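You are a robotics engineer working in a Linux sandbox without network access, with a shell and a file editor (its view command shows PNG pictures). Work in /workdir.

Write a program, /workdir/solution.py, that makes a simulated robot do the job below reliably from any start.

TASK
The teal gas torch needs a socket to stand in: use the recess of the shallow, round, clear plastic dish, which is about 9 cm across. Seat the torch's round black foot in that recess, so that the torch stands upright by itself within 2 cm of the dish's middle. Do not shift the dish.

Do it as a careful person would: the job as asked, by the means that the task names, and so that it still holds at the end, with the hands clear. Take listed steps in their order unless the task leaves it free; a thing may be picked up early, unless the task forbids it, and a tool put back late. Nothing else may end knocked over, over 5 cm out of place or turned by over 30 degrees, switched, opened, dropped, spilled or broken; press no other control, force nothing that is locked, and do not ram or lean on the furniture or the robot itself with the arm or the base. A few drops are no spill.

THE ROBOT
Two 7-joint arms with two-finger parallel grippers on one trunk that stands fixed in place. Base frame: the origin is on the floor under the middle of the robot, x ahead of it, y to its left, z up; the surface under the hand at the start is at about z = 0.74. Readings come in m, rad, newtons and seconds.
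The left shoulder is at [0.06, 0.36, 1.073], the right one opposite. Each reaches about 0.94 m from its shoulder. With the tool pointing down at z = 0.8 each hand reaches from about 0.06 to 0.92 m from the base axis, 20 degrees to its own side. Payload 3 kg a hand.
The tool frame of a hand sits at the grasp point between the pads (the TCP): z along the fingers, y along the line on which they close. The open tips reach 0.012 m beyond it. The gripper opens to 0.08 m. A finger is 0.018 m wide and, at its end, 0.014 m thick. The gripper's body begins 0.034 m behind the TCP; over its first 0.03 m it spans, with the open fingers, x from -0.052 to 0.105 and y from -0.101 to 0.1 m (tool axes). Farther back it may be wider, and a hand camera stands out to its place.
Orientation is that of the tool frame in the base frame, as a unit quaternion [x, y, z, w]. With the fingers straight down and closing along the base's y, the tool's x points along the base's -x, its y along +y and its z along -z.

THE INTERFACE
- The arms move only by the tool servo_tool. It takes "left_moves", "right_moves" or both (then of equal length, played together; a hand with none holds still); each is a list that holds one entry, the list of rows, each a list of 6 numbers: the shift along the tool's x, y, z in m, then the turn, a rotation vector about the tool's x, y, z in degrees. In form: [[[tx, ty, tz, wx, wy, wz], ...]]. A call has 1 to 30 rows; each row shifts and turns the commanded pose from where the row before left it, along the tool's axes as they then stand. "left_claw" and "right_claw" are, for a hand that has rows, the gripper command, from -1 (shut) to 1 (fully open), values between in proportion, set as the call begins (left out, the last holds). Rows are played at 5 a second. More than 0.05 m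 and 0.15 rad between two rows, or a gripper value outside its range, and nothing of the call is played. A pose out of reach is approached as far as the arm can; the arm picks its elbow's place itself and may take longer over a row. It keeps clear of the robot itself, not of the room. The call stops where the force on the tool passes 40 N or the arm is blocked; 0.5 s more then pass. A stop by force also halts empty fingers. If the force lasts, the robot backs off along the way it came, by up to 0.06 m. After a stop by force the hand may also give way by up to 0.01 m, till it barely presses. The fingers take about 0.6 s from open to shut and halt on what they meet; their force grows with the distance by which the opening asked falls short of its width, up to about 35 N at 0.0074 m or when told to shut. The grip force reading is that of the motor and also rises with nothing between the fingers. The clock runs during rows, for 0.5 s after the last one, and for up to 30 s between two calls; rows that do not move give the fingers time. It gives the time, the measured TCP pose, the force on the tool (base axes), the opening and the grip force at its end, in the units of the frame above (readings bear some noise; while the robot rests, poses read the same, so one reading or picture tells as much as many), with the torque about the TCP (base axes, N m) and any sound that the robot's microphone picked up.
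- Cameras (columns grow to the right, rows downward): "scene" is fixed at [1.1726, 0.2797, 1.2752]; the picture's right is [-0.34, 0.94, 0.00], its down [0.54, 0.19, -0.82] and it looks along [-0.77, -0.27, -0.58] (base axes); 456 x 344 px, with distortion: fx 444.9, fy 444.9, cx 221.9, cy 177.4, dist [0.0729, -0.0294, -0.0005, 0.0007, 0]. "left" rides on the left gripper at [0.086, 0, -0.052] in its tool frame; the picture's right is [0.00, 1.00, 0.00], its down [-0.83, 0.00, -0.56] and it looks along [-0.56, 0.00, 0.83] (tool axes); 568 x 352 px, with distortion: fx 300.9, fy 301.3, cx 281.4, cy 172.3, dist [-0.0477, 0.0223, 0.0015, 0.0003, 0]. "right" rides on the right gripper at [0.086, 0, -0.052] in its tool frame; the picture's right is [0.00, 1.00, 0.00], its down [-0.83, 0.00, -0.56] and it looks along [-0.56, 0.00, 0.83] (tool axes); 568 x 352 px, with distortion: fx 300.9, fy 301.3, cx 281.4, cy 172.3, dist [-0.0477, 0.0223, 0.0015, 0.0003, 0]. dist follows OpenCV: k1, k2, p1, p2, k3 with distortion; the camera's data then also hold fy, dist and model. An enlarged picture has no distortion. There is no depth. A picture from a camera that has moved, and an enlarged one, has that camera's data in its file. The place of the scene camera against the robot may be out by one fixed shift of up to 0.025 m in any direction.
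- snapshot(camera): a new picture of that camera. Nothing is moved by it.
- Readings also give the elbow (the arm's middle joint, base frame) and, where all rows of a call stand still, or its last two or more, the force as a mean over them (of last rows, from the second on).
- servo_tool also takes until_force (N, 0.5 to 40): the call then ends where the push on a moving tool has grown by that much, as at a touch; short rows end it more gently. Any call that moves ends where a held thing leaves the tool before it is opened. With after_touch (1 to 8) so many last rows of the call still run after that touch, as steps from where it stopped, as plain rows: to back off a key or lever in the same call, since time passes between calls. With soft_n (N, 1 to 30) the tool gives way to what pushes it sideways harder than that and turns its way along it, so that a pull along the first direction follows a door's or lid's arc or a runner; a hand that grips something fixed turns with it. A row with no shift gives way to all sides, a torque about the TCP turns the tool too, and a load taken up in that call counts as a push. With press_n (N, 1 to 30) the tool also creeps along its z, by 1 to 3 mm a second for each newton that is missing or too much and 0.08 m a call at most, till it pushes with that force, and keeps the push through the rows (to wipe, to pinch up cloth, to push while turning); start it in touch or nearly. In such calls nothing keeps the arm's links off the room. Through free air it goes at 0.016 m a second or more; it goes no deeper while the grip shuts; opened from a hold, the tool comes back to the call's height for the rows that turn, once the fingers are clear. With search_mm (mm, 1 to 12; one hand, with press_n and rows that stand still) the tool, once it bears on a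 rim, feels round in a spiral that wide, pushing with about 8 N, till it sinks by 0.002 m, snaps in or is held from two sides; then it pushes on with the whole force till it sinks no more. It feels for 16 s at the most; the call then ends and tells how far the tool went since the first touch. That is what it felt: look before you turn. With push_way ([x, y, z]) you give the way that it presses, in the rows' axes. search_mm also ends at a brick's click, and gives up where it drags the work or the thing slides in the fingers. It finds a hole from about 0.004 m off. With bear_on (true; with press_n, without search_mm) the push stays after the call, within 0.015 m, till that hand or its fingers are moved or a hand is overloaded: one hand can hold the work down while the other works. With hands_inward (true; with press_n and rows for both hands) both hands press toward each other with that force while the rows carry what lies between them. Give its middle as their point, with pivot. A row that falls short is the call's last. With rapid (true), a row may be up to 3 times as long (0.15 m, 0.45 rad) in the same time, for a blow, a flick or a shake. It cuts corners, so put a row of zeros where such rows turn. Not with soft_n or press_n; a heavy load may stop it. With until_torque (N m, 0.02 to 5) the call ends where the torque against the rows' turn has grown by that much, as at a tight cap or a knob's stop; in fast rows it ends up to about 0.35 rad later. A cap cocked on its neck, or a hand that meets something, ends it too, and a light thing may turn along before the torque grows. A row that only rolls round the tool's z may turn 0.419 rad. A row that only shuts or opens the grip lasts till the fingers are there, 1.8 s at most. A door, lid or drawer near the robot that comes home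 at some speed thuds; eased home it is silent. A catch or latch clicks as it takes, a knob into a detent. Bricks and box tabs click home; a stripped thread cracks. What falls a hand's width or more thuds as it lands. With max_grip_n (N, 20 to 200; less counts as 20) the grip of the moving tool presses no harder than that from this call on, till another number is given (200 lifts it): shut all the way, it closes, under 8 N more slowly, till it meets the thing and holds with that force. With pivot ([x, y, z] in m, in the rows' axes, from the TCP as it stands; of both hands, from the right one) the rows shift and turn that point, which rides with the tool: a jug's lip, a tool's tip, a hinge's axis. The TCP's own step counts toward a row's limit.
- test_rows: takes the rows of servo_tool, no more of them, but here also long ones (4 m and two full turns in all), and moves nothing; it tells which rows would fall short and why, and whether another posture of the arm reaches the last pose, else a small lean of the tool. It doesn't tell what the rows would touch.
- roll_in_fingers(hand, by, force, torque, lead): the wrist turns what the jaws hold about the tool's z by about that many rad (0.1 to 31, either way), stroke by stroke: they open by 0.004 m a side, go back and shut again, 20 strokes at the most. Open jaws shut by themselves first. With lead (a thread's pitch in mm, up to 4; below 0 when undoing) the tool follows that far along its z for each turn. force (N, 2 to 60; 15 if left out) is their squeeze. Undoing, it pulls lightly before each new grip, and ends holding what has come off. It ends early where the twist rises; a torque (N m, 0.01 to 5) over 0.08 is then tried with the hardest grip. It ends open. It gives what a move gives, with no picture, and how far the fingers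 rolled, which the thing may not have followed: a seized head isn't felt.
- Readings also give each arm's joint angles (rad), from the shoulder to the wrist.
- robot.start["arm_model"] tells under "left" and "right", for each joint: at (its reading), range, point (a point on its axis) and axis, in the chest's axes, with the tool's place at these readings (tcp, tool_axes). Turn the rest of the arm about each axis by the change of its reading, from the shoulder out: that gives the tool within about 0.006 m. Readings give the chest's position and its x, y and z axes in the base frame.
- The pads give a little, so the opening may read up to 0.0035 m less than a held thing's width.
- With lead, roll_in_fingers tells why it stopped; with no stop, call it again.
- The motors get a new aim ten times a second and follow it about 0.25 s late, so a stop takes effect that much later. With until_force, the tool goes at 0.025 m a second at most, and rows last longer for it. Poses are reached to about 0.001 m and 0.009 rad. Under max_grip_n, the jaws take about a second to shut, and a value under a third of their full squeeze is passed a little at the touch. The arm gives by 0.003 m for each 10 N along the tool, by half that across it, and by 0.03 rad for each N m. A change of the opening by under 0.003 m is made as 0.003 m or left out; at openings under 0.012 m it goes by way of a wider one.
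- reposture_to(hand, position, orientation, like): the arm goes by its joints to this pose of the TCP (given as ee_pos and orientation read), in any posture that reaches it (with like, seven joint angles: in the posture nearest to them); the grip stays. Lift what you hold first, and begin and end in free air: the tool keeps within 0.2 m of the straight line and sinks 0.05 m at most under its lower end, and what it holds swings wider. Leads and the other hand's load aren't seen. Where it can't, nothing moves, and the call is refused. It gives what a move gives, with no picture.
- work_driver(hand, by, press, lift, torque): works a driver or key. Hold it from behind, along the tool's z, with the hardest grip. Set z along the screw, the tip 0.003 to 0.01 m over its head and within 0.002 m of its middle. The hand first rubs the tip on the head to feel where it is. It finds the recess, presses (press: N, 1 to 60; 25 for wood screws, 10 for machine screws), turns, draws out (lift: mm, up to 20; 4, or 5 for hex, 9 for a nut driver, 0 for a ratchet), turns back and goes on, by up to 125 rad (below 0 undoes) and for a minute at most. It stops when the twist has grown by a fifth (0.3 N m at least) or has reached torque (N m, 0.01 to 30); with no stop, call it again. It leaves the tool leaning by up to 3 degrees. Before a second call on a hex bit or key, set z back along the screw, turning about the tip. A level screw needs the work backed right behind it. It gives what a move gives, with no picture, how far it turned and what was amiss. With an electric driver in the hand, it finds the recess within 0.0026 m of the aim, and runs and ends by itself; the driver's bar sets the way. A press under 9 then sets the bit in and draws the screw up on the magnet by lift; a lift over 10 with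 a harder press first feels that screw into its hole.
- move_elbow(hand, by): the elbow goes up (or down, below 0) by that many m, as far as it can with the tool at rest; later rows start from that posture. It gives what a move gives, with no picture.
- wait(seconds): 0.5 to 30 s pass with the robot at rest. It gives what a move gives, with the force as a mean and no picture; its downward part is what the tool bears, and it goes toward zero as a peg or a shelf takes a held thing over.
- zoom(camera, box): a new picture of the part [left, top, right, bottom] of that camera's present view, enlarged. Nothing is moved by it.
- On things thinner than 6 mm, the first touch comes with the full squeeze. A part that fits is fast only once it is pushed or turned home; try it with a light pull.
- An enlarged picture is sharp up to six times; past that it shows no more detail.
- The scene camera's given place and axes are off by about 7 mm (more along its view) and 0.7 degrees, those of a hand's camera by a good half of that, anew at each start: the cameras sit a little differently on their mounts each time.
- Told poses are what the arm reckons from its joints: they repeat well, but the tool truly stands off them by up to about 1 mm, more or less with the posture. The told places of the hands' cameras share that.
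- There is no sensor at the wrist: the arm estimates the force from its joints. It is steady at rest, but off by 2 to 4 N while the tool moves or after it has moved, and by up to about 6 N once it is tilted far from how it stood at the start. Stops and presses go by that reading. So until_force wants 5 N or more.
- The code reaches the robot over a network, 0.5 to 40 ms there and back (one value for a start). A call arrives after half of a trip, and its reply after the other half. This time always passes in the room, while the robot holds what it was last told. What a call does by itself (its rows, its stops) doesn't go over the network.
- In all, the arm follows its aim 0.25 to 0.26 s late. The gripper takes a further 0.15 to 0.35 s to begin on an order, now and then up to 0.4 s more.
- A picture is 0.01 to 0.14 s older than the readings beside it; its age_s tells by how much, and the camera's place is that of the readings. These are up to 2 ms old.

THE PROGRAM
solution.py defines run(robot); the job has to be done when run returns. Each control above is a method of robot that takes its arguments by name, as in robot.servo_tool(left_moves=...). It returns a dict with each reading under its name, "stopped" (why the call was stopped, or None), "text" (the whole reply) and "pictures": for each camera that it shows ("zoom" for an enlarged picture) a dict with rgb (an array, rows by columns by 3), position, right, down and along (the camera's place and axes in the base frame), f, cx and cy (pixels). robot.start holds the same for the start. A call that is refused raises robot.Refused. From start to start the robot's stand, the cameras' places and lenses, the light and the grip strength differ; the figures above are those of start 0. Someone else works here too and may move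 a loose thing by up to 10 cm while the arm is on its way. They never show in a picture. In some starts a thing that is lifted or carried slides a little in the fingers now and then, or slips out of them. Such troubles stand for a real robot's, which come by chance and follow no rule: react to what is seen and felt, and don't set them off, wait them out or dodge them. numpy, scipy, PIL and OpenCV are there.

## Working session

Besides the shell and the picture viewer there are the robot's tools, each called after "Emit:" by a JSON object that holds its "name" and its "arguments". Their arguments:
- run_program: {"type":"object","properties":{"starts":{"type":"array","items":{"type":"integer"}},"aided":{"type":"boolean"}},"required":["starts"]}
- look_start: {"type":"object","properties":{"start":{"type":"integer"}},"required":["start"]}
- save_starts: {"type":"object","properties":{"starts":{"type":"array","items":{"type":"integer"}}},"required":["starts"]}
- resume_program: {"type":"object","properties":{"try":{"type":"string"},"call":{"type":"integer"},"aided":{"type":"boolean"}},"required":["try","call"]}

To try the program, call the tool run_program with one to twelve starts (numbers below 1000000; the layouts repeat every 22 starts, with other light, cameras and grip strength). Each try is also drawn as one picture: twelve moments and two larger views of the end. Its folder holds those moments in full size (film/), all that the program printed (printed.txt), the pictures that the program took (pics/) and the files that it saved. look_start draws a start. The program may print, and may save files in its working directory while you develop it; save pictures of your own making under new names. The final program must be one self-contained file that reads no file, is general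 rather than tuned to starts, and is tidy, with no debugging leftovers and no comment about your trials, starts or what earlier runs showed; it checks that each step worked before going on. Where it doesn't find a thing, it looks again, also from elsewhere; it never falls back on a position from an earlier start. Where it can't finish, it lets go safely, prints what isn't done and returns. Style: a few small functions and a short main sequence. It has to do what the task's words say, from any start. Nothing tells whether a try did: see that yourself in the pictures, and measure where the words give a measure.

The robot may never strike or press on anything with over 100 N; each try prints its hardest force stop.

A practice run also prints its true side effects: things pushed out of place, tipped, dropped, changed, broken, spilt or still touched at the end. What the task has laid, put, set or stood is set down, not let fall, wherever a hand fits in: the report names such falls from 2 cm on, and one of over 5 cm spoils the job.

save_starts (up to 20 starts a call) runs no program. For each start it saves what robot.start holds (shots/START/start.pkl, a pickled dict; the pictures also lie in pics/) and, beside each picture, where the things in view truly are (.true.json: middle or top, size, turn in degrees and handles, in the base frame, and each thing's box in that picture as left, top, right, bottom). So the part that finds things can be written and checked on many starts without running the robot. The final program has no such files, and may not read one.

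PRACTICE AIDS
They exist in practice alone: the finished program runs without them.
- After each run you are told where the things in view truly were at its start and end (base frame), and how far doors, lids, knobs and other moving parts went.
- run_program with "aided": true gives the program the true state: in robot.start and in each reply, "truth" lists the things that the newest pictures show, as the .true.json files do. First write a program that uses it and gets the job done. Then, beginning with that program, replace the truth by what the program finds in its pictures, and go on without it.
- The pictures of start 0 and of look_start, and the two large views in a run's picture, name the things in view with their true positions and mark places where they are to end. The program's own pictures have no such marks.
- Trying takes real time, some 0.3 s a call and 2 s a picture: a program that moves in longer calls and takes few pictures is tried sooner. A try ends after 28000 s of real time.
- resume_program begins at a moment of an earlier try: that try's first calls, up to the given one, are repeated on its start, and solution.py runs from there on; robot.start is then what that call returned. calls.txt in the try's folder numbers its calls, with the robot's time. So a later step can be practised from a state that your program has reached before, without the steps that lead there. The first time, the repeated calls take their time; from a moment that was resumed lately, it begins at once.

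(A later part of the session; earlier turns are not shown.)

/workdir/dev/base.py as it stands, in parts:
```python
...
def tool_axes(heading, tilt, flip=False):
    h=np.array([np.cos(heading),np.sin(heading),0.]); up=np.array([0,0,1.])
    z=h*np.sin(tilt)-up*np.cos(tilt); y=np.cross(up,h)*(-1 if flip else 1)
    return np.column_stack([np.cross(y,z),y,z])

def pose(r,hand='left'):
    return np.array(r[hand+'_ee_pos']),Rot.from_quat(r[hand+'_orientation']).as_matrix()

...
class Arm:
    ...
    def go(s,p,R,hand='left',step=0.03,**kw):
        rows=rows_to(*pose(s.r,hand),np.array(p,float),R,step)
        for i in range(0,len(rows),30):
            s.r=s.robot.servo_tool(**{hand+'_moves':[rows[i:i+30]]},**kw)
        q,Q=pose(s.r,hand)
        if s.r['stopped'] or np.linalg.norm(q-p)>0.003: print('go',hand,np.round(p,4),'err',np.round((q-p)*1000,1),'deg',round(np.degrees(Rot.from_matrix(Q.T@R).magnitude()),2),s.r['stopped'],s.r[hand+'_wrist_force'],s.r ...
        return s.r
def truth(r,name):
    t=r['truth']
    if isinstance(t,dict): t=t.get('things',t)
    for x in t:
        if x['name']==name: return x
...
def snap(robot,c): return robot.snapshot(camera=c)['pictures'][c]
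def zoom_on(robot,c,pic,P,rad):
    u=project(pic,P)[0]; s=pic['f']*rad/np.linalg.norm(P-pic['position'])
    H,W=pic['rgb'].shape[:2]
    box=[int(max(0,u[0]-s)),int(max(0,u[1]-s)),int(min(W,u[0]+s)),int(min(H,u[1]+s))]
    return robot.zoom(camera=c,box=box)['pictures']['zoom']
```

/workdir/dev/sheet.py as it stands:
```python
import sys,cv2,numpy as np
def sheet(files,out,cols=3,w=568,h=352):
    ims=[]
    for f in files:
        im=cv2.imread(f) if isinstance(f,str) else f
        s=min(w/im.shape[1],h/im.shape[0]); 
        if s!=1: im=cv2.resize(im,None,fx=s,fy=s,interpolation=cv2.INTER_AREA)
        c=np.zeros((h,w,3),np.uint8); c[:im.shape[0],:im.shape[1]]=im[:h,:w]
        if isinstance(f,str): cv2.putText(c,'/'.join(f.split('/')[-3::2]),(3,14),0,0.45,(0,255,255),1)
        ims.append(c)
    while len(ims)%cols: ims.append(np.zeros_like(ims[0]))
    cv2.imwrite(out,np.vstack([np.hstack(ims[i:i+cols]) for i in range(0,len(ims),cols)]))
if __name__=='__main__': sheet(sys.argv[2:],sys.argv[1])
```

Emit:
{"name": "run_program", "arguments": {"starts": [5,7,8,9,10,11,12,13], "aided": true}}

```text
start 5: the program ran to its end; ended at 99 s after 79 calls; force stops 0; side effects: none; picture: runs/007_start5/film.png
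truly, at the start (base frame, m): butane torch middle [0.759, -0.051, 0.818], turned -135.0 degrees; clear wire dish middle [0.834, 0.071, 0.754], turned -135.0 degrees; kitchen scale tare button middle [0.526, -0.109, 0.759], slid to -0.0 (shut 0.0, open 0.002); kitchen scale middle [0.626, -0.131, 0.749], turned -135.0 degrees; torch gas knob middle [0.748, -0.041, 0.901], turned to 0.0 degrees (shut 0.0, open 120.0); torch igniter key middle [0.729, -0.022, 0.871], slid to -0.0 (shut 0.0, open 0.005); end drawer middle [0.714, -0.132, 0.646], slid to 0.0 (shut 0.0, open 0.32)
truly, at the end (base frame, m): butane torch middle [0.76, -0.05, 0.818], turned -135.0 degrees; clear wire dish middle [0.834, 0.071, 0.754], turned -135.0 degrees; torch gas knob middle [0.75, -0.04, 0.901], turned to 0.2 degrees (shut 0.0, open 120.0); torch igniter key middle [0.731, -0.021, 0.871], slid to -0.0 (shut 0.0, open 0.005); sooted clay tile middle [0.834, 0.071, 0.744], turned -45.0 degrees; kitchen scale middle [0.626, -0.131, 0.749], turned -135.0 degrees; steel parts cup middle [0.891, -0.141, 0.758], turned -135.0 degrees; kitchen scale tare button middle [0.526, -0.109, 0.759], slid to -0.0 (shut 0.0, open 0.002); end drawer middle [0.714, -0.132, 0.646], slid to 0.0 (shut 0.0, open 0.32); wire drawer middle [0.888, 0.042, 0.646], slid to 0.0 (shut 0.0, open 0.32); phone middle [0.956, 0.202, 0.794], turned -177.0 degrees; phone stand middle [0.956, 0.235, 0.77], turned -177.0 degrees; striped tissue pack middle [1.072, 0.072, 0.768]; desk lamp middle [0.849, -0.34, 0.968], turned -135.0 degrees; small plastic disc middle [0.955, 0.305, 0.742], turned -135.0 degrees; balled tissue middle [1.046, 0.227, 0.749]
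truly, parts that move: kitchen scale tare button slides from 0 (shut) to 2 (open) mm: -0 at the start, -0 to -0 on the way, -0 at the end; torch gas knob turns from 0 (shut) to 120 (open) degrees: 0 at the start, 0 to 0.5 on the way, 0.2 at the end; torch igniter key slides from 0 (shut) to 5 (open) mm: -0 at the start, -0 to -0 on the way, -0 at the end; end drawer slides from 0 (shut) to 320 (open) mm: 0 at the start, 0 to 0 on the way, 0 at the end; wire drawer slides from 0 (shut) to 320 (open) mm: 0 at the start, 0 to 0 on the way, 0 at the end; desk lamp switch slides from 0 (shut) to 2 (open) mm: -0 at the start, -0 to -0 on the way, -0 at the end

start 7: the program ran to its end; ended at 24 s after 19 calls; force stops 0; side effects: none; picture: runs/007_start7/film.png
truly, at the start (base frame, m): butane torch middle [0.794, -0.087, 0.818], turned -135.0 degrees; clear wire dish middle [0.87, 0.036, 0.754], turned -135.0 degrees; kitchen scale tare button middle [0.561, -0.144, 0.759], slid to -0.0 (shut 0.0, open 0.002); torch gas knob middle [0.783, -0.076, 0.901], turned to 0.0 degrees (shut 0.0, open 120.0); kitchen scale middle [0.661, -0.166, 0.749], turned -135.0 degrees; torch igniter key middle [0.765, -0.057, 0.871], slid to -0.0 (shut 0.0, open 0.005)
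truly, at the end (base frame, m): butane torch middle [0.791, -0.082, 0.821], turned -145.0 degrees; clear wire dish middle [0.87, 0.036, 0.754], turned -135.0 degrees; torch gas knob middle [0.777, -0.065, 0.903], turned to 10.2 degrees (shut 0.0, open 120.0); torch igniter key middle [0.764, -0.045, 0.871], slid to -0.0 (shut 0.0, open 0.005); sooted clay tile middle [0.87, 0.036, 0.744], turned -45.0 degrees; kitchen scale middle [0.661, -0.166, 0.749], turned -135.0 degrees; steel parts cup middle [0.926, -0.177, 0.758], turned -135.0 degrees; kitchen scale tare button middle [0.561, -0.144, 0.759], slid to -0.0 (shut 0.0, open 0.002); end drawer middle [0.75, -0.168, 0.646], slid to 0.0 (shut 0.0, open 0.32); phone middle [0.992, 0.167, 0.794], turned -177.0 degrees; wire drawer middle [0.923, 0.007, 0.646], slid to 0.0 (shut 0.0, open 0.32); desk lamp middle [0.884, -0.375, 0.968], turned -135.0 degrees; phone stand middle [0.992, 0.2, 0.77], turned -177.0 degrees; striped tissue pack middle [1.108, 0.037, 0.768]
truly, parts that move: kitchen scale tare button slides from 0 (shut) to 2 (open) mm: -0 at the start, -0 to -0 on the way, -0 at the end; torch gas knob turns from 0 (shut) to 120 (open) degrees: 0 at the start, 0 to 11.6 on the way, 10.2 at the end; torch igniter key slides from 0 (shut) to 5 (open) mm: -0 at the start, -0 to -0 on the way, -0 at the end; end drawer slides from 0 (shut) to 320 (open) mm: 0 at the start, 0 to 0 on the way, 0 at the end; wire drawer slides from 0 (shut) to 320 (open) mm: 0 at the start, 0 to 0 on the way, 0 at the end; desk lamp switch slides from 0 (shut) to 2 (open) mm: -0 at the start, -0 to -0 on the way, -0 at the end

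start 8: the program ran to its end; ended at 100 s after 79 calls; force stops 0; side effects: none; picture: runs/007_start8/film.png
truly, at the start (base frame, m): butane torch middle [0.759, -0.051, 0.818], turned -135.0 degrees; clear wire dish middle [0.834, 0.071, 0.754], turned -135.0 degrees; torch gas knob middle [0.748, -0.041, 0.901], turned to 0.0 degrees (shut 0.0, open 120.0); torch igniter key middle [0.729, -0.022, 0.871], slid to -0.0 (shut 0.0, open 0.005); kitchen scale middle [0.626, -0.131, 0.749], turned -135.0 degrees; desk lamp middle [0.849, -0.34, 0.968], turned -135.0 degrees; kitchen scale tare button middle [0.526, -0.109, 0.759], slid to -0.0 (shut 0.0, open 0.002); sooted clay tile middle [0.834, 0.071, 0.744], turned -45.0 degrees; steel parts cup middle [0.891, -0.141, 0.758], turned -135.0 degrees; desk lamp switch middle [0.867, -0.424, 0.762], slid to -0.0 (shut 0.0, open 0.002); phone middle [0.956, 0.202, 0.794], turned -177.0 degrees
truly, at the end (base frame, m): butane torch middle [0.76, -0.051, 0.818], turned -135.0 degrees; clear wire dish middle [0.834, 0.071, 0.754], turned -135.0 degrees; torch gas knob middle [0.749, -0.041, 0.901], turned to 0.0 degrees (shut 0.0, open 120.0); torch igniter key middle [0.731, -0.022, 0.871], slid to -0.0 (shut 0.0, open 0.005); sooted clay tile middle [0.834, 0.071, 0.744], turned -45.0 degrees; kitchen scale middle [0.626, -0.131, 0.749], turned -135.0 degrees; steel parts cup middle [0.891, -0.141, 0.758], turned -135.0 degrees; kitchen scale tare button middle [0.526, -0.109, 0.759], slid to -0.0 (shut 0.0, open 0.002); end drawer middle [0.714, -0.132, 0.646], slid to 0.0 (shut 0.0, open 0.32); wire drawer middle [0.888, 0.042, 0.646], slid to 0.0 (shut 0.0, open 0.32); phone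 middle [0.956, 0.202, 0.794], turned -177.0 degrees; phone stand middle [0.956, 0.235, 0.77], turned -177.0 degrees; desk lamp middle [0.849, -0.34, 0.968], turned -135.0 degrees; striped tissue pack middle [1.072, 0.072, 0.768]; small plastic disc middle [0.955, 0.305, 0.742], turned -135.0 degrees; balled tissue middle [1.046, 0.227, 0.749]
truly, parts that move: torch gas knob turns from 0 (shut) to 120 (open) degrees: 0 at the start, 0 to 0 on the way, 0 at the end; torch igniter key slides from 0 (shut) to 5 (open) mm: -0 at the start, -0 to -0 on the way, -0 at the end; kitchen scale tare button slides from 0 (shut) to 2 (open) mm: -0 at the start, -0 to -0 on the way, -0 at the end; desk lamp switch slides from 0 (shut) to 2 (open) mm: -0 at the start, -0 to -0 on the way, -0 at the end; end drawer slides from 0 (shut) to 320 (open) mm: 0 at the start, 0 to 0 on the way, 0 at the end; wire drawer slides from 0 (shut) to 320 (open) mm: 0 at the start, 0 to 0 on the way, 0 at the end

start 9: the program ran to its end; ended at 100 s after 79 calls; force stops 0; side effects: none; picture: runs/007_start9/film.png
truly, at the start (base frame, m): butane torch middle [0.723, -0.016, 0.818], turned -135.0 degrees; clear wire dish middle [0.799, 0.106, 0.754], turned -135.0 degrees; torch gas knob middle [0.713, -0.006, 0.901], turned to 0.0 degrees (shut 0.0, open 120.0); torch igniter key middle [0.694, 0.013, 0.871], slid to -0.0 (shut 0.0, open 0.005); kitchen scale middle [0.59, -0.095, 0.749], turned -135.0 degrees; kitchen scale tare button middle [0.491, -0.073, 0.759], slid to -0.0 (shut 0.0, open 0.002); desk lamp middle [0.814, -0.304, 0.968], turned -135.0 degrees; steel parts cup middle [0.856, -0.106, 0.758], turned -135.0 degrees; desk lamp switch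 middle [0.832, -0.388, 0.762], slid to -0.0 (shut 0.0, open 0.002)
truly, at the end (base frame, m): butane torch middle [0.721, -0.01, 0.818], turned -145.0 degrees; clear wire dish middle [0.799, 0.106, 0.754], turned -135.0 degrees; torch gas knob middle [0.712, 0.002, 0.901], turned to 4.2 degrees (shut 0.0, open 120.0); torch igniter key middle [0.697, 0.024, 0.871], slid to -0.0 (shut 0.0, open 0.005); sooted clay tile middle [0.799, 0.106, 0.744], turned -45.0 degrees; kitchen scale middle [0.59, -0.095, 0.749], turned -135.0 degrees; steel parts cup middle [0.856, -0.106, 0.758], turned -135.0 degrees; kitchen scale tare button middle [0.491, -0.073, 0.759], slid to -0.0 (shut 0.0, open 0.002); end drawer middle [0.679, -0.097, 0.646], slid to 0.0 (shut 0.0, open 0.32); phone middle [0.921, 0.237, 0.794], turned -177.0 degrees; wire drawer middle [0.853, 0.077, 0.646], slid to 0.0 (shut 0.0, open 0.32); phone stand middle [0.921, 0.27, 0.77], turned -177.0 degrees; striped tissue pack middle [1.037, 0.108, 0.768]; desk lamp middle [0.814, -0.304, 0.968], turned -135.0 degrees
truly, parts that move: torch gas knob turns from 0 (shut) to 120 (open) degrees: 0 at the start, 0 to 4.2 on the way, 4.2 at the end; torch igniter key slides from 0 (shut) to 5 (open) mm: -0 at the start, -0 to -0 on the way, -0 at the end; kitchen scale tare button slides from 0 (shut) to 2 (open) mm: -0 at the start, -0 to -0 on the way, -0 at the end; desk lamp switch slides from 0 (shut) to 2 (open) mm: -0 at the start, -0 to -0 on the way, -0 at the end; end drawer slides from 0 (shut) to 320 (open) mm: 0 at the start, 0 to 0 on the way, 0 at the end; wire drawer slides from 0 (shut) to 320 (open) mm: 0 at the start, 0 to 0 on the way, 0 at the end

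start 10: the program ran to its end; ended at 104 s after 79 calls; force stops 0; side effects: none; picture: runs/007_start10/film.png
truly, at the start (base frame, m): butane torch middle [0.794, -0.087, 0.818], turned -135.0 degrees; clear wire dish middle [0.87, 0.036, 0.754], turned -135.0 degrees; kitchen scale tare button middle [0.561, -0.144, 0.759], slid to -0.0 (shut 0.0, open 0.002); kitchen scale middle [0.661, -0.166, 0.749], turned -135.0 degrees; torch gas knob middle [0.783, -0.076, 0.901], turned to 0.0 degrees (shut 0.0, open 120.0); torch igniter key middle [0.765, -0.057, 0.871], slid to -0.0 (shut 0.0, open 0.005)
truly, at the end (base frame, m): butane torch middle [0.797, -0.089, 0.818], turned -135.0 degrees; clear wire dish middle [0.87, 0.036, 0.754], turned -135.0 degrees; torch gas knob middle [0.786, -0.078, 0.901], turned to 0.0 degrees (shut 0.0, open 120.0); torch igniter key middle [0.767, -0.059, 0.871], slid to -0.0 (shut 0.0, open 0.005); sooted clay tile middle [0.87, 0.036, 0.744], turned -45.0 degrees; kitchen scale middle [0.661, -0.166, 0.749], turned -135.0 degrees; steel parts cup middle [0.926, -0.177, 0.758], turned -135.0 degrees; kitchen scale tare button middle [0.561, -0.144, 0.759], slid to -0.0 (shut 0.0, open 0.002); end drawer middle [0.75, -0.168, 0.646], slid to 0.0 (shut 0.0, open 0.32); wire drawer middle [0.923, 0.007, 0.646], slid to 0.0 (shut 0.0, open 0.32); phone middle [0.992, 0.167, 0.794], turned -177.0 degrees; phone stand middle [0.992, 0.2, 0.77], turned -177.0 degrees; desk lamp middle [0.884, -0.375, 0.968], turned -135.0 degrees; striped tissue pack middle [1.108, 0.037, 0.768]; small plastic disc middle [0.99, 0.27, 0.742], turned -135.0 degrees
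truly, parts that move: kitchen scale tare button slides from 0 (shut) to 2 (open) mm: -0 at the start, -0 to -0 on the way, -0 at the end; torch gas knob turns from 0 (shut) to 120 (open) degrees: 0 at the start, 0 to 0 on the way, 0 at the end; torch igniter key slides from 0 (shut) to 5 (open) mm: -0 at the start, -0 to -0 on the way, -0 at the end; end drawer slides from 0 (shut) to 320 (open) mm: 0 at the start, 0 to 0 on the way, 0 at the end; wire drawer slides from 0 (shut) to 320 (open) mm: 0 at the start, 0 to 0 on the way, 0 at the end; desk lamp switch slides from 0 (shut) to 2 (open) mm: -0 at the start, -0 to -0 on the way, -0 at the end

start 11: the program ran to its end; ended at 104 s after 79 calls; force stops 0; side effects: none; picture: runs/007_start11/film.png
truly, at the start (base frame, m): butane torch middle [0.759, -0.052, 0.818], turned -135.0 degrees; clear wire dish middle [0.834, 0.071, 0.754], turned -135.0 degrees; torch gas knob middle [0.748, -0.041, 0.901], turned to 0.0 degrees (shut 0.0, open 120.0); kitchen scale middle [0.626, -0.131, 0.749], turned -135.0 degrees; torch igniter key middle [0.729, -0.022, 0.871], slid to -0.0 (shut 0.0, open 0.005); kitchen scale tare button middle [0.526, -0.109, 0.759], slid to -0.0 (shut 0.0, open 0.002); desk lamp middle [0.849, -0.34, 0.968], turned -135.0 degrees; desk lamp switch middle [0.867, -0.424, 0.762], slid to -0.0 (shut 0.0, open 0.002); steel parts cup middle [0.891, -0.141, 0.758], turned -135.0 degrees; sooted clay tile middle [0.834, 0.071, 0.744], turned -45.0 degrees; end drawer middle [0.714, -0.132, 0.646], slid to 0.0 (shut 0.0, open 0.32); phone middle [0.956, 0.202, 0.794], turned -177.0 degrees
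truly, at the end (base frame, m): butane torch middle [0.761, -0.052, 0.818], turned -135.0 degrees; clear wire dish middle [0.834, 0.071, 0.754], turned -135.0 degrees; torch gas knob middle [0.75, -0.042, 0.901], turned to 0.0 degrees (shut 0.0, open 120.0); torch igniter key middle [0.731, -0.023, 0.871], slid to -0.0 (shut 0.0, open 0.005); sooted clay tile middle [0.834, 0.071, 0.744], turned -45.0 degrees; kitchen scale middle [0.626, -0.131, 0.749], turned -135.0 degrees; steel parts cup middle [0.891, -0.141, 0.758], turned -135.0 degrees; kitchen scale tare button middle [0.526, -0.109, 0.759], slid to -0.0 (shut 0.0, open 0.002); end drawer middle [0.714, -0.132, 0.646], slid to 0.0 (shut 0.0, open 0.32); wire drawer middle [0.888, 0.042, 0.646], slid to 0.0 (shut 0.0, open 0.32); phone middle [0.956, 0.202, 0.794], turned -177.0 degrees; phone stand middle [0.956, 0.235, 0.77], turned -177.0 degrees; striped tissue pack middle [1.072, 0.072, 0.768]; desk lamp middle [0.849, -0.34, 0.968], turned -135.0 degrees; small plastic disc middle [0.955, 0.305, 0.742], turned -135.0 degrees; balled tissue middle [1.046, 0.227, 0.749]
truly, parts that move: torch gas knob turns from 0 (shut) to 120 (open) degrees: 0 at the start, 0 to 0 on the way, 0 at the end; torch igniter key slides from 0 (shut) to 5 (open) mm: -0 at the start, -0 to -0 on the way, -0 at the end; kitchen scale tare button slides from 0 (shut) to 2 (open) mm: -0 at the start, -0 to -0 on the way, -0 at the end; desk lamp switch slides from 0 (shut) to 2 (open) mm: -0 at the start, -0 to -0 on the way, -0 at the end; end drawer slides from 0 (shut) to 320 (open) mm: 0 at the start, 0 to 0 on the way, 0 at the end; wire drawer slides from 0 (shut) to 320 (open) mm: 0 at the start, 0 to 0 on the way,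 0 at the end

start 12: the program ran to its end; ended at 99 s after 79 calls; force stops 0; side effects: none; picture: runs/007_start12/film.png
truly, at the start (base frame, m): butane torch middle [0.794, -0.087, 0.818], turned -135.0 degrees; clear wire dish middle [0.87, 0.035, 0.754], turned -135.0 degrees; kitchen scale tare button middle [0.561, -0.144, 0.759], slid to -0.0 (shut 0.0, open 0.002); kitchen scale middle [0.661, -0.166, 0.749], turned -135.0 degrees; torch gas knob middle [0.783, -0.076, 0.901], turned to 0.0 degrees (shut 0.0, open 120.0); torch igniter key middle [0.765, -0.057, 0.871], slid to -0.0 (shut 0.0, open 0.005); desk lamp middle [0.884, -0.375, 0.968], turned -135.0 degrees; end drawer middle [0.75, -0.168, 0.646], slid to 0.0 (shut 0.0, open 0.32)
truly, at the end (base frame, m): butane torch middle [0.794, -0.09, 0.818], turned -135.0 degrees; clear wire dish middle [0.87, 0.035, 0.754], turned -135.0 degrees; torch gas knob middle [0.783, -0.079, 0.901], turned to 0.0 degrees (shut 0.0, open 120.0); torch igniter key middle [0.764, -0.06, 0.871], slid to -0.0 (shut 0.0, open 0.005); kitchen scale middle [0.661, -0.166, 0.749], turned -135.0 degrees; sooted clay tile middle [0.87, 0.035, 0.744], turned -45.0 degrees; steel parts cup middle [0.926, -0.177, 0.758], turned -135.0 degrees; kitchen scale tare button middle [0.561, -0.144, 0.759], slid to -0.0 (shut 0.0, open 0.002); end drawer middle [0.75, -0.168, 0.646], slid to 0.0 (shut 0.0, open 0.32); wire drawer middle [0.923, 0.006, 0.646], slid to 0.0 (shut 0.0, open 0.32); phone middle [0.992, 0.166, 0.794], turned -177.0 degrees; desk lamp middle [0.884, -0.375, 0.968], turned -135.0 degrees; phone stand middle [0.992, 0.2, 0.77], turned -177.0 degrees; striped tissue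 pack middle [1.108, 0.037, 0.768]
truly, parts that move: kitchen scale tare button slides from 0 (shut) to 2 (open) mm: -0 at the start, -0 to -0 on the way, -0 at the end; torch gas knob turns from 0 (shut) to 120 (open) degrees: 0 at the start, 0 to 0 on the way, 0 at the end; torch igniter key slides from 0 (shut) to 5 (open) mm: -0 at the start, -0 to -0 on the way, -0 at the end; end drawer slides from 0 (shut) to 320 (open) mm: 0 at the start, 0 to 0 on the way, 0 at the end; wire drawer slides from 0 (shut) to 320 (open) mm: 0 at the start, 0 to 0 on the way, 0 at the end; desk lamp switch slides from 0 (shut) to 2 (open) mm: -0 at the start, -0 to -0 on the way, -0 at the end

start 13: the program ran to its end; ended at 100 s after 79 calls; force stops 0; side effects: none; picture: runs/007_start13/film.png
truly, at the start (base frame, m): butane torch middle [0.759, -0.052, 0.818], turned -135.0 degrees; clear wire dish middle [0.834, 0.071, 0.754], turned -135.0 degrees; torch gas knob middle [0.748, -0.041, 0.901], turned to 0.0 degrees (shut 0.0, open 120.0); torch igniter key middle [0.729, -0.022, 0.871], slid to -0.0 (shut 0.0, open 0.005); kitchen scale middle [0.626, -0.131, 0.749], turned -135.0 degrees; kitchen scale tare button middle [0.526, -0.109, 0.759], slid to -0.0 (shut 0.0, open 0.002); desk lamp middle [0.849, -0.34, 0.968], turned -135.0 degrees; steel parts cup middle [0.891, -0.141, 0.758], turned -135.0 degrees; sooted clay tile middle [0.834, 0.071, 0.744], turned -45.0 degrees; desk lamp switch middle [0.867, -0.424, 0.762], slid to -0.0 (shut 0.0, open 0.002); end drawer middle [0.714, -0.132, 0.646], slid to 0.0 (shut 0.0, open 0.32)
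truly, at the end (base frame, m): butane torch middle [0.76, -0.056, 0.818], turned -135.0 degrees; clear wire dish middle [0.834, 0.071, 0.754], turned -135.0 degrees; torch gas knob middle [0.749, -0.046, 0.901], turned to 0.0 degrees (shut 0.0, open 120.0); torch igniter key middle [0.731, -0.027, 0.871], slid to -0.0 (shut 0.0, open 0.005); kitchen scale middle [0.626, -0.131, 0.749], turned -135.0 degrees; sooted clay tile middle [0.834, 0.071, 0.744], turned -45.0 degrees; steel parts cup middle [0.891, -0.141, 0.758], turned -135.0 degrees; kitchen scale tare button middle [0.526, -0.109, 0.759], slid to -0.0 (shut 0.0, open 0.002); end drawer middle [0.714, -0.132, 0.646], slid to 0.0 (shut 0.0, open 0.32); wire drawer middle [0.888, 0.042, 0.646], slid to 0.0 (shut 0.0, open 0.32); phone middle [0.956, 0.202, 0.794], turned -177.0 degrees; phone stand middle [0.956, 0.235, 0.77], turned -177.0 degrees; desk lamp middle [0.849, -0.34, 0.968], turned -135.0 degrees; striped tissue pack middle [1.072, 0.072, 0.768]; small plastic disc middle [0.955, 0.305, 0.742], turned -135.0 degrees; balled tissue middle [1.046, 0.227, 0.749]
truly, parts that move: torch gas knob turns from 0 (shut) to 120 (open) degrees: 0 at the start, 0 to 0 on the way, 0 at the end; torch igniter key slides from 0 (shut) to 5 (open) mm: -0 at the start, -0 to -0 on the way, -0 at the end; kitchen scale tare button slides from 0 (shut) to 2 (open) mm: -0 at the start, -0 to -0 on the way, -0 at the end; desk lamp switch slides from 0 (shut) to 2 (open) mm: -0 at the start, -0 to -0 on the way, -0 at the end; end drawer slides from 0 (shut) to 320 (open) mm: 0 at the start, 0 to 0 on the way, 0 at the end; wire drawer slides from 0 (shut) to 320 (open) mm: 0 at the start, 0 to 0 on the way,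 0 at the end
```

```bash
cd /workdir; for d in runs/007_*; do echo $d; grep -v '^shut[1-4].*rel\[ *-\?[01]\. *-\?[01]\. *\(19\|20\|21\)' $d/out.txt; done
```

```text
runs/007_start10
pre t7.6 z0.934 rel[ 18. -17. -33.] K[0.783, -0.076, 0.901] D[0.87, 0.036, 0.754] y-135.0 t0 f0.74 w0.0799 g0.0 F[1.7, 1.5, -0.3] None 
shut0 t12.2 z0.880 rel[ 1. -1. 21.] K[0.784, -0.076, 0.901] D[0.87, 0.036, 0.754] y-135.0 t0 f0.74 w0.0278 g30.1 F[1.0, -0.5, 1.2] None 
runs/007_start11
pre t5.8 z0.935 rel[ 18. -18. -34.] K[0.748, -0.041, 0.901] D[0.834, 0.071, 0.754] y-135.0 t0 f0.74 w0.0802 g0.1 F[1.9, 3.1, 0.1] None 
shut0 t10.1 z0.882 rel[-1. -1. 19.] K[0.747, -0.042, 0.901] D[0.834, 0.071, 0.754] y-135.0 t0 f0.74 w0.0277 g28.2 F[0.5, 2.6, 0.9] None 
runs/007_start12
pre t5.4 z0.936 rel[ 18. -18. -35.] K[0.783, -0.076, 0.901] D[0.87, 0.035, 0.754] y-135.0 t0 f0.74 w0.0802 g0.1 F[2.1, -1.4, 2.3] None 
shut0 t9.7 z0.881 rel[ 1. -1. 20.] K[0.783, -0.077, 0.901] D[0.87, 0.035, 0.754] y-135.0 t0 f0.74 w0.0277 g30.4 F[0.5, -0.4, 1.8] None 
up t85.6 z0.896 rel[ 0. -0.  5.] K[0.783, -0.079, 0.901] D[0.87, 0.035, 0.754] y-135.0 t0 f0.74 w0.0277 g31.1 F[0.8, -1.1, -1.2] None 
side1 t88.6 z0.937 rel[ 0. -0.  1.] K[0.803, -0.094, 0.938] D[0.87, 0.035, 0.754] y-135.0 t0 f0.777 w0.0277 g31.3 F[1.7, 0.6, -0.7] None 
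runs/007_start13
pre t6.2 z0.935 rel[ 19. -18. -34.] K[0.748, -0.041, 0.901] D[0.834, 0.071, 0.754] y-135.0 t0 f0.74 w0.08 g0.1 F[-0.6, -0.8, 0.7] None 
shut0 t10.3 z0.881 rel[-0. -0. 20.] K[0.748, -0.041, 0.901] D[0.834, 0.071, 0.754] y-135.0 t0 f0.74 w0.0278 g37.1 F[-0.4, 0.1, -0.1] None 
runs/007_start5
pre t5.3 z0.935 rel[ 17. -18. -34.] K[0.748, -0.041, 0.901] D[0.834, 0.071, 0.754] y-135.0 t0 f0.74 w0.0799 g0.1 F[-2.2, -1.7, -0.4] None 
shut0 t9.5 z0.881 rel[ 0. -0. 20.] K[0.748, -0.041, 0.901] D[0.834, 0.071, 0.754] y-135.0 t0 f0.74 w0.0281 g31.9 F[0.0, -2.3, 0.4] None 
up t67.3 z0.911 rel[ 0. -0. 16.] K[0.75, -0.041, 0.927] D[0.834, 0.071, 0.754] y-135.0 t0 f0.766 w0.0284 g0.9 F[2.4, -0.9, -4.8] None 
up t68.4 z0.936 rel[ -1.   2. -12.] K[0.748, -0.039, 0.924] D[0.834, 0.071, 0.754] y-135.0 t1 f0.762 w0.0205 g32.3 F[-1.4, -2.1, -2.1] None 
runs/007_start7
pre t6.2 z0.935 rel[ 17. -17. -34.] K[0.783, -0.076, 0.901] D[0.87, 0.036, 0.754] y-135.0 t0 f0.74 w0.08 g0.1 F[-1.6, 1.3, 2.1] None 
shut0 t10.5 z0.881 rel[ 1. -0. 20.] K[0.784, -0.076, 0.901] D[0.87, 0.036, 0.754] y-135.0 t0 f0.74 w0.028 g43.6 F[0.4, 0.4, 2.4] None 
up t12.5 z0.913 rel[  2.  -2. -11.] K[0.785, -0.079, 0.902] D[0.87, 0.036, 0.754] y-147.0 t2 f0.74 w0.02 g42.9 F[-1.8, 1.2, 5.3] None 
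up t13.9 z0.934 rel[  7.  19. -30.] K[0.79, -0.057, 0.904] D[0.87, 0.036, 0.754] y-146.0 t6 f0.738 w0.0 g33.2 F[-0.6, 0.6, 2.2] stopped in row 3 (left hand): the held thing left the tool; the commanded pose is now the  stopped in row 3 (left hand): the held thing left the tool; 
side1 t14.6 z0.935 rel[ -9.  12. -34.] K[0.787, -0.074, 0.901] D[0.87, 0.036, 0.754] y-146.0 t0 f0.74 w0.0 g33.8 F[-1.3, 1.0, 1.6] stopped in row 2 (left hand): the held thing left the tool; the commanded pose is now the  stopped in row 2 (left hand): the held thing left the tool; 
side2 t15.7 z0.937 rel[-28.  26. -36.] K[0.787, -0.074, 0.901] D[0.87, 0.036, 0.754] y-146.0 t0 f0.74 w0.0 g33.1 F[-0.9, 0.5, 1.8] None 
side1 t18.0 z0.936 rel[-16.  17. -35.] K[0.787, -0.074, 0.901] D[0.87, 0.036, 0.754] y-146.0 t0 f0.74 w0.0 g32.5 F[0.1, 2.1, 1.7] None 
side0 t18.9 z0.936 rel[  5.   1. -35.] K[0.787, -0.074, 0.901] D[0.87, 0.036, 0.754] y-146.0 t0 f0.74 w0.0 g33.0 F[-0.3, 0.4, 2.2] None 
runs/007_start8
pre t5.7 z0.935 rel[ 18. -18. -34.] K[0.748, -0.041, 0.901] D[0.834, 0.071, 0.754] y-135.0 t0 f0.74 w0.08 g0.1 F[0.3, 1.1, 1.5] None 
shut0 t10.0 z0.881 rel[-0.  0. 20.] K[0.748, -0.041, 0.901] D[0.834, 0.071, 0.754] y-135.0 t0 f0.74 w0.0281 g32.8 F[0.9, 2.8, 2.9] None 
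runs/007_start9
pre t6.0 z0.935 rel[ 18. -18. -34.] K[0.713, -0.006, 0.901] D[0.799, 0.106, 0.754] y-135.0 t0 f0.74 w0.0801 g0.1 F[0.8, 0.0, 0.1] None 
shut0 t10.3 z0.881 rel[-0.  0. 20.] K[0.713, -0.005, 0.901] D[0.799, 0.106, 0.754] y-135.0 t0 f0.74 w0.028 g37.5 F[-0.2, -1.1, 0.3] None 
up t51.5 z0.937 rel[ -1.   7. -36.] K[0.712, -0.001, 0.901] D[0.799, 0.106, 0.754] y-137.0 t0 f0.74 w0.0 g29.0 F[0.1, 0.7, 0.1] stopped in row 3 (left hand): the held thing left the tool; the commanded pose is now the  stopped in row 3 (left hand): the held thing left the tool; 
side1 t52.4 z0.936 rel[-20.  22. -35.] K[0.712, -0.001, 0.901] D[0.799, 0.106, 0.754] y-137.0 t0 f0.74 w0.0 g28.7 F[1.4, -0.4, 0.0] None 
side2 t53.4 z0.936 rel[-41.  38. -35.] K[0.712, -0.001, 0.901] D[0.799, 0.106, 0.754] y-137.0 t0 f0.74 w0.0 g29.0 F[1.2, 0.5, -0.8] None 
side3 t54.3 z0.935 rel[-61.  51. -34.] K[0.712, -0.001, 0.901] D[0.799, 0.106, 0.754] y-137.0 t0 f0.74 w0.0 g28.2 F[1.4, 1.1, -1.3] None 
side2 t55.2 z0.936 rel[-41.  38. -35.] K[0.712, -0.001, 0.901] D[0.799, 0.106, 0.754] y-137.0 t0 f0.74 w0.0 g28.9 F[1.4, 0.0, -0.6] None 
side1 t56.2 z0.937 rel[-21.  21. -36.] K[0.712, -0.001, 0.901] D[0.799, 0.106, 0.754] y-137.0 t0 f0.74 w0.0 g29.5 F[0.1, 0.6, 0.9] None 
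side0 t57.1 z0.936 rel[ -1.   8. -35.] K[0.712, -0.001, 0.901] D[0.799, 0.106, 0.754] y-137.0 t0 f0.74 w0.0 g28.7 F[0.6, 0.6, -0.5] None 
up t87.6 z0.912 rel[ -2.   1. -10.] K[0.711, 0.001, 0.902] D[0.799, 0.106, 0.754] y-139.0 t1 f0.74 w0.0206 g37.1 F[0.8, 0.4, 0.7] None 
```

```bash
cd /workdir; cat dev/base.py | sed "s/^        if s.r\['stopped'\] or np.linalg.norm(q-p)>0.003: /        /" > solution.py; cat >> solution.py <<'E'
def run(robot):
    a=Arm(robot); D=np.radians
    k=np.array(truth(robot.start,'torch gas knob')['centre']); d=np.array(truth(robot.start,'clear wire dish')['centre'])
    H=lambda t:np.array([np.cos(t),np.sin(t),0])
    a.go([0.42,-0.33,1.05],tool_axes(0,0),'right')
    hd=D(-45)
    p=np.array([*(k-0.15*H(hd))[:2],1.0])
    a.go(p,tool_axes(D(-130),0))
    a.go(p,tool_axes(hd,D(45),True)); snap(robot,'left')
    a.go([*(k-0.12*H(hd))[:2],0.93],tool_axes(hd,D(65),True)); snap(robot,'left')
    R=tool_axes(hd,D(85),True)
    a.go([*(k-0.10*H(hd))[:2],0.86],R)
    a.go([*(k-0.10*H(hd))[:2],0.815],R); snap(robot,'left'); pic=snap(robot,'scene')
    p0,R0=pose(a.r)
    if np.degrees(Rot.from_matrix(R0.T@R).magnitude())>2: return
    a.go([*(k-0.004*H(hd))[:2],0.815],R,step=0.01,until_force=6); snap(robot,'left')
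    a.r=robot.servo_tool(left_moves=[[[0]*6]*5],left_claw=-1); snap(robot,'left'); print(a.r['left_width'],truth(a.r,'torch gas knob')['centre'],truth(a.r,'butane torch'))
    zoom_on(robot,'scene',pic,k-[0,0,0.06],0.13); zoom_on(robot,'scene',pic,k-[0.02,-0.02,0.04],0.06); snap(robot,'right')
E
```

```text
(no output)
```

Emit:
{"name": "run_program", "arguments": {"starts": [0], "aided": true}}

```text
start 0: the program ran to its end; ended at 15 s after 10 calls; force stops 0; side effects: none; picture: runs/008_start0/film.png
truly, at the start (base frame, m): butane torch middle [0.723, -0.016, 0.818], turned -135.0 degrees; clear wire dish middle [0.799, 0.106, 0.754], turned -135.0 degrees; torch gas knob middle [0.713, -0.006, 0.901], turned to 0.0 degrees (shut 0.0, open 120.0); kitchen scale middle [0.59, -0.095, 0.749], turned -135.0 degrees; kitchen scale tare button middle [0.491, -0.073, 0.759], slid to -0.0 (shut 0.0, open 0.002); torch igniter key middle [0.694, 0.013, 0.871], slid to -0.0 (shut 0.0, open 0.005); desk lamp middle [0.814, -0.304, 0.968], turned -135.0 degrees; sooted clay tile middle [0.799, 0.106, 0.744], turned -45.0 degrees; phone middle [0.921, 0.237, 0.794], turned -177.0 degrees; end drawer middle [0.679, -0.097, 0.646], slid to 0.0 (shut 0.0, open 0.32); steel parts cup middle [0.856, -0.106, 0.758], turned -135.0 degrees; phone stand middle [0.921, 0.27, 0.77], turned -177.0 degrees; desk lamp switch middle [0.832, -0.388, 0.762], slid to -0.0 (shut 0.0, open 0.002); small plastic disc middle [0.92, 0.34, 0.742], turned -135.0 degrees
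truly, at the end (base frame, m): butane torch middle [0.723, -0.016, 0.818], turned -135.0 degrees; clear wire dish middle [0.799, 0.106, 0.754], turned -135.0 degrees; torch igniter key middle [0.694, 0.013, 0.871], slid to -0.0 (shut 0.0, open 0.005); torch gas knob middle [0.713, -0.006, 0.901], turned to 0.0 degrees (shut 0.0, open 120.0); sooted clay tile middle [0.799, 0.106, 0.744], turned -45.0 degrees; kitchen scale middle [0.59, -0.095, 0.749], turned -135.0 degrees; kitchen scale tare button middle [0.491, -0.073, 0.759], slid to -0.0 (shut 0.0, open 0.002); end drawer middle [0.679, -0.097, 0.646], slid to 0.0 (shut 0.0, open 0.32); steel parts cup middle [0.856, -0.106, 0.758], turned -135.0 degrees; phone middle [0.921, 0.237, 0.794], turned -177.0 degrees; phone stand middle [0.921, 0.27, 0.77], turned -177.0 degrees; striped tissue pack middle [1.037, 0.108, 0.768]; balled tissue middle [1.011, 0.262, 0.749]
truly, parts that move: torch gas knob turns from 0 (shut) to 120 (open) degrees: 0 at the start, 0 to 0 on the way, 0 at the end; kitchen scale tare button slides from 0 (shut) to 2 (open) mm: -0 at the start, -0 to -0 on the way, -0 at the end; torch igniter key slides from 0 (shut) to 5 (open) mm: -0 at the start, -0 to -0 on the way, -0 at the end; end drawer slides from 0 (shut) to 320 (open) mm: 0 at the start, 0 to 0 on the way, 0 at the end; desk lamp switch slides from 0 (shut) to 2 (open) mm: -0 at the start, -0 to -0 on the way, -0 at the end; wire drawer slides from 0 (shut) to 320 (open) mm: 0 at the start, 0 to 0 on the way, 0 at the end
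go right [ 0.42 -0.33  1.05] err [-0.3 -0.2 -0.1] deg 0.32 None [0.5, 0.7, 0.0] 0.0799 [0.155, -0.567, -0.072, 2.677, -0.042, 1.025, 0.117] []
go left [0.6069 0.1001 1.    ] err [-0.5 -0.1  0.4] deg 0.13 None [3.0, -0.2, -0.9] 0.0799 [0.14, 0.253, 0.325, 1.939, -0.099, 0.965, -1.758] []
go left [0.6069 0.1001 1.    ] err [-0.  -0.1  0.6] deg 0.24 None [-1.2, 1.3, 1.3] 0.0799 [-0.78, 0.389, 1.171, 2.428, -0.185, -0.148, -3.51] []
go left [0.6281 0.0789 0.93  ] err [ 0.2  0.1 -0.3] deg 0.23 None [-3.1, -0.8, 2.3] 0.0799 [-0.962, 1.435, 1.319, 2.094, -2.635, 0.347, -1.963] []
go left [0.6423 0.0647 0.86  ] err [-8.2  9.  43.4] deg 12.73 None [-1.0, 1.4, 3.9] 0.0799 [-0.988, 1.723, 1.325, 2.039, -2.855, 0.332, -2.037] []
go left [0.6423 0.0647 0.815 ] err [-8.2  8.7 87.1] deg 12.67 None [-0.3, 1.4, 3.9] 0.0799 [-0.988, 1.724, 1.323, 2.037, -2.857, 0.332, -2.037] []
```

```bash
cd /workdir; python3 dev/sheet.py dev/s.png $(ls $(ls -d runs/*_start0 | tail -1)/pics/*.png | grep -v 000_)
```

```text
(no output)
```

View /workdir/dev/s.png

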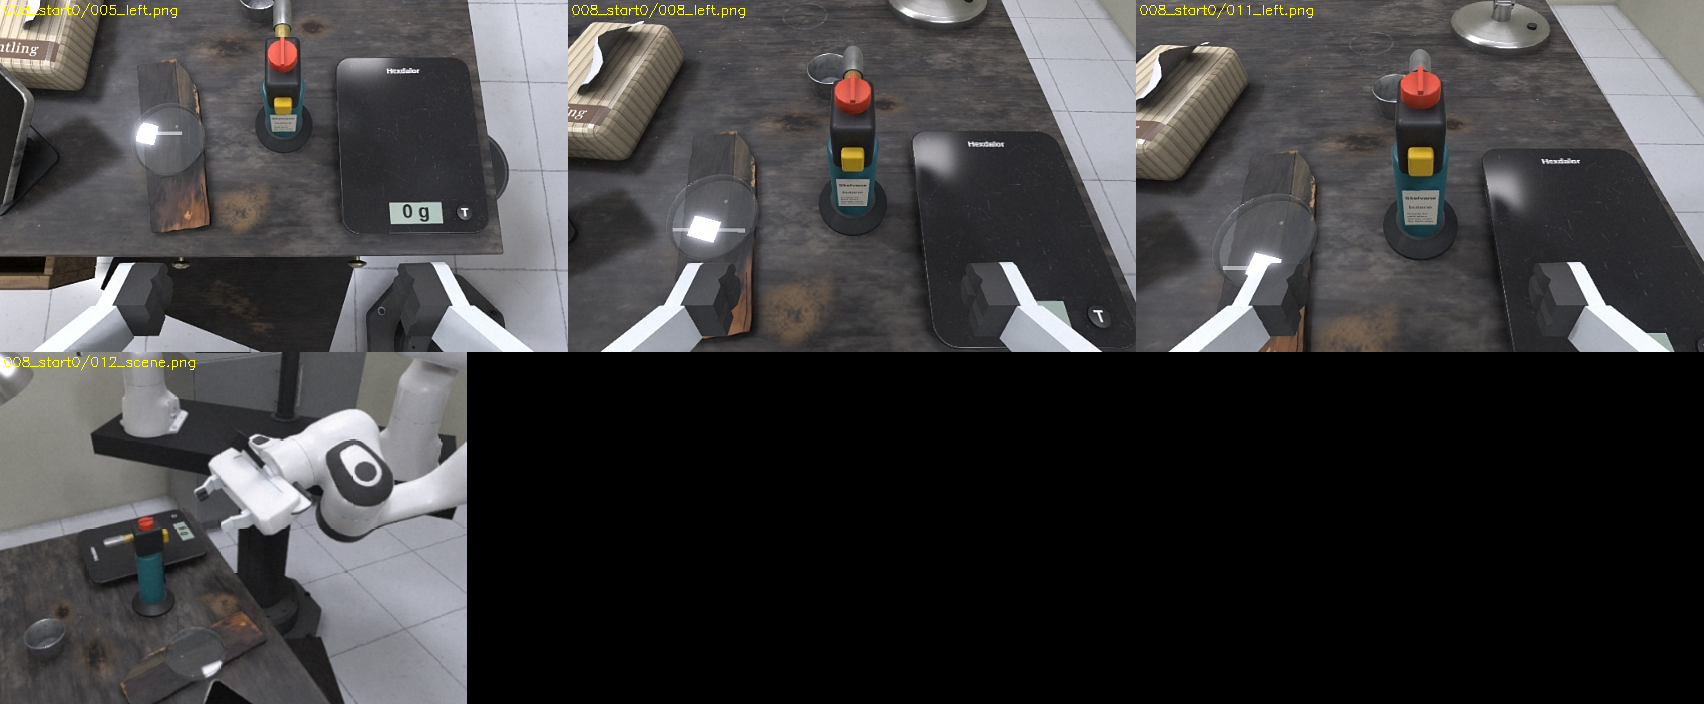

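```bash
cd /workdir; cat > dev/kin.py <<'E'
import pickle,numpy as np
from scipy.spatial.transform import Rotation as Rot
from scipy.optimize import least_squares
from base import tool_axes
S=pickle.load(open('/workdir/shots/0/start.pkl','rb'))
def rod(a,t):
    K=np.array([[0,-a[2],a[1]],[a[2],0,-a[0]],[-a[1],a[0],0]]); return np.eye(3)+np.sin(t)*K+(1-np.cos(t))*K@K
class Kin:
    def __init__(s,hand):
        m=S['arm_model'][hand]; s.at=np.array(m['at']); s.rng=np.array(m['range']); s.pt=np.array(m['point'])+[0,0,1.0729]; s.ax=np.array(m['axis']); s.ax/=np.linalg.norm(s.ax,axis=1)[:,None]
        s.tcp=np.array(m['tcp'])+[0,0,1.0729]; s.R=np.array(m['tool_axes']).T
    def fk(s,q):
        R=np.eye(3); t=np.zeros(3); pts=[];axs=[]
        for i in range(7):
            pts.append(R@s.pt[i]+t); axs.append(R@s.ax[i])
            Q=rod(s.ax[i],q[i]-s.at[i]); t=t+R@(s.pt[i]-Q@s.pt[i]); R=R@Q
        return R@s.tcp+t,R@s.R,np.array(pts),np.array(axs)
    def ik(s,p,R,q0,it=60):
        q=q0.copy()
        for _ in range(it):
            P,Q,pts,axs=s.fk(q); e=np.r_[p-P,0.3*Rot.from_matrix(R@Q.T).as_rotvec()]
            if np.linalg.norm(e)<1e-4: return q
            J=np.vstack([np.cross(axs,P-pts).T,0.3*axs.T])
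            dq=J.T@np.linalg.solve(J@J.T+1e-4*np.eye(6),e); dq*=min(1,0.5/np.abs(dq).max())
            q=np.clip(q+dq,s.rng[:,0],s.rng[:,1])
        return None
    def margin(s,q): return np.minimum(q-s.rng[:,0],s.rng[:,1]-q)
E
cat > dev/k1.py <<'E'
from kin import *
np.set_printoptions(precision=2,suppress=True,linewidth=200)
K=Kin('left'); D=np.radians; rs=np.random.RandomState(0)
H=lambda t:np.array([np.cos(t),np.sin(t),0])
for name,k,back,z in [('near pre',[0.713,-0.006],0.07,0.815),('near grasp',[0.713,-0.006],0,0.815),('far grasp',[0.783,-0.076],0,0.815),('near dish',[0.799,0.106],0,0.83),('far dish',[0.87,0.036],0,0.83)]:
  for hd in (-45,-25):
    for tilt in (75,85):
        p=np.array([*k,z])-back*H(D(hd)); R=tool_axes(D(hd),D(tilt),True)
        sol=[q for q in (K.ik(p,R,rs.uniform(K.rng[:,0],K.rng[:,1])) for _ in range(80)) if q is not None]
        sol=[q for q in sol if q[1]>0]
        sol.sort(key=lambda q:-K.margin(q).min())
        print(name,hd,tilt,len(sol))
        seen=[]
        for q in sol:
            if all(np.abs(q-o).max()>1.5 for o in seen):
                seen.append(q); pts=K.fk(q)[2]
                print('    ',q,'m%.2f'%K.margin(q).min(),'elbow',pts[3],'wrist',pts[4])
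                if len(seen)>2: break
E
cd dev; time python3 k1.py
```

```text
near pre -45 75 8
     [-0.33  0.94  0.76  1.92  2.58  0.63 -0.29] m0.28 elbow [0.35 0.4  1.21] wrist [0.56 0.19 0.95]
near pre -45 85 15
     [-0.51  1.15  0.91  1.94  2.42  0.74 -0.44] m0.44 elbow [0.36 0.46 1.16] wrist [0.55 0.21 0.91]
     [ 1.69  1.73 -1.16  2.04 -2.79  1.21  1.3 ] m0.00 elbow [0.1  0.05 0.99] wrist [0.46 0.13 0.86]
near pre -25 75 0
near pre -25 85 6
     [ 1.54  1.2  -0.94  2.01 -2.71  0.9   0.7 ] m0.16 elbow [0.13 0.05 1.14] wrist [0.44 0.06 0.9 ]
     [-0.63  1.45  1.07  2.03  2.79  1.   -1.02] m0.08 elbow [0.36 0.49 1.07] wrist [0.5  0.18 0.88]
near grasp -45 75 7
     [-0.2   1.07  0.76  1.63  2.59  0.5  -0.3 ] m0.28 elbow [0.37 0.36 1.17] wrist [0.61 0.14 0.95]
near grasp -45 85 11
     [-0.26  1.14  0.79  1.69  2.47  0.71 -0.3 ] m0.39 elbow [0.38 0.38 1.15] wrist [0.59 0.15 0.92]
     [ 1.56  1.73 -1.21  1.78 -2.83  1.07  1.27] m0.00 elbow [0.14 0.05 1.  ] wrist [0.51 0.08 0.86]
near grasp -25 75 0
near grasp -25 85 4
     [-0.55  1.66  1.19  1.73  2.76  0.81 -1.16] m0.07 elbow [0.37 0.46 1.02] wrist [0.56 0.15 0.87]
     [ 1.19  1.07 -0.7   1.75 -2.81  0.87  0.44] m0.05 elbow [0.22 0.09 1.17] wrist [0.52 0.04 0.91]
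far grasp -45 75 8
     [0.21 1.2  0.48 1.12 2.49 0.36 0.07] m0.37 elbow [0.37 0.25 1.12] wrist [0.65 0.04 0.95]
     [-0.08  1.72  1.16  1.23 -0.38 -0.41  2.08] m0.00 elbow [0.37 0.31 0.99] wrist [0.58 0.02 0.83]
far grasp -45 85 14
     [ 0.04  1.3   0.71  1.18  2.43  0.53 -0.13] m0.43 elbow [0.38 0.29 1.1 ] wrist [0.65 0.07 0.92]
far grasp -25 75 5
     [ 1.06  1.68 -1.09  1.18  0.21 -0.56 -2.08] m0.02 elbow [0.27 0.12 1.  ] wrist [0.62 0.08 0.83]
     [ 0.96  1.26 -0.62  1.1  -2.85  0.35  0.37] m0.01 elbow [0.28 0.12 1.11] wrist [ 0.61 -0.03  0.95]
far grasp -25 85 7
     [ 1.21  1.5  -1.03  1.17 -2.58  0.47  0.63] m0.23 elbow [0.24 0.09 1.05] wrist [ 0.58 -0.04  0.9 ]
near dish -45 75 16
     [-0.31  1.11  0.76  1.48  2.11  0.39  0.12] m0.62 elbow [0.37 0.4  1.16] wrist [0.67 0.22 0.97]
     [ 0.94  1.15 -0.84  1.64  2.72  1.08  0.92] m0.14 elbow [0.29 0.14 1.15] wrist [0.62 0.19 0.94]
     [-0.52  1.61  1.    1.5  -0.99 -0.36 -3.63] m0.01 elbow [0.37 0.46 1.02] wrist [0.61 0.23 0.81]
near dish -45 85 17
     [-0.24  1.06  0.58  1.54  2.21  0.71  0.12] m0.65 elbow [0.37 0.39 1.17] wrist [0.65 0.24 0.94]
near dish -25 75 0
near dish -25 85 4
     [-0.47  1.27  0.92  1.58  2.71  0.68 -0.61] m0.15 elbow [0.37 0.44 1.12] wrist [0.64 0.24 0.92]
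far dish -45 75 8
     [0.34 1.2  0.02 1.01 2.22 0.53 0.71] m0.53 elbow [0.36 0.25 1.11] wrist [0.7  0.12 0.95]
far dish -45 85 19
     [0.27 1.22 0.1  1.05 2.36 0.7  0.49] m0.50 elbow [0.37 0.27 1.11] wrist [0.7  0.15 0.93]
far dish -25 75 6
     [ 0.17  1.53  0.49  0.89 -0.18 -0.51 -3.52] m0.06 elbow [0.37 0.27 1.01] wrist [0.66 0.1  0.8 ]
far dish -25 85 6
     [-0.15  1.47  0.94  0.99  2.69  0.44 -0.58] m0.17 elbow [0.39 0.34 1.06] wrist [0.71 0.16 0.92]
     [ 1.01  1.65 -1.21  1.02 -2.77  0.5   0.98] m0.08 elbow [0.29 0.14 1.02] wrist [0.66 0.06 0.9 ]
real	0m23.622s
user	0m23.706s
sys	0m0.056s
```

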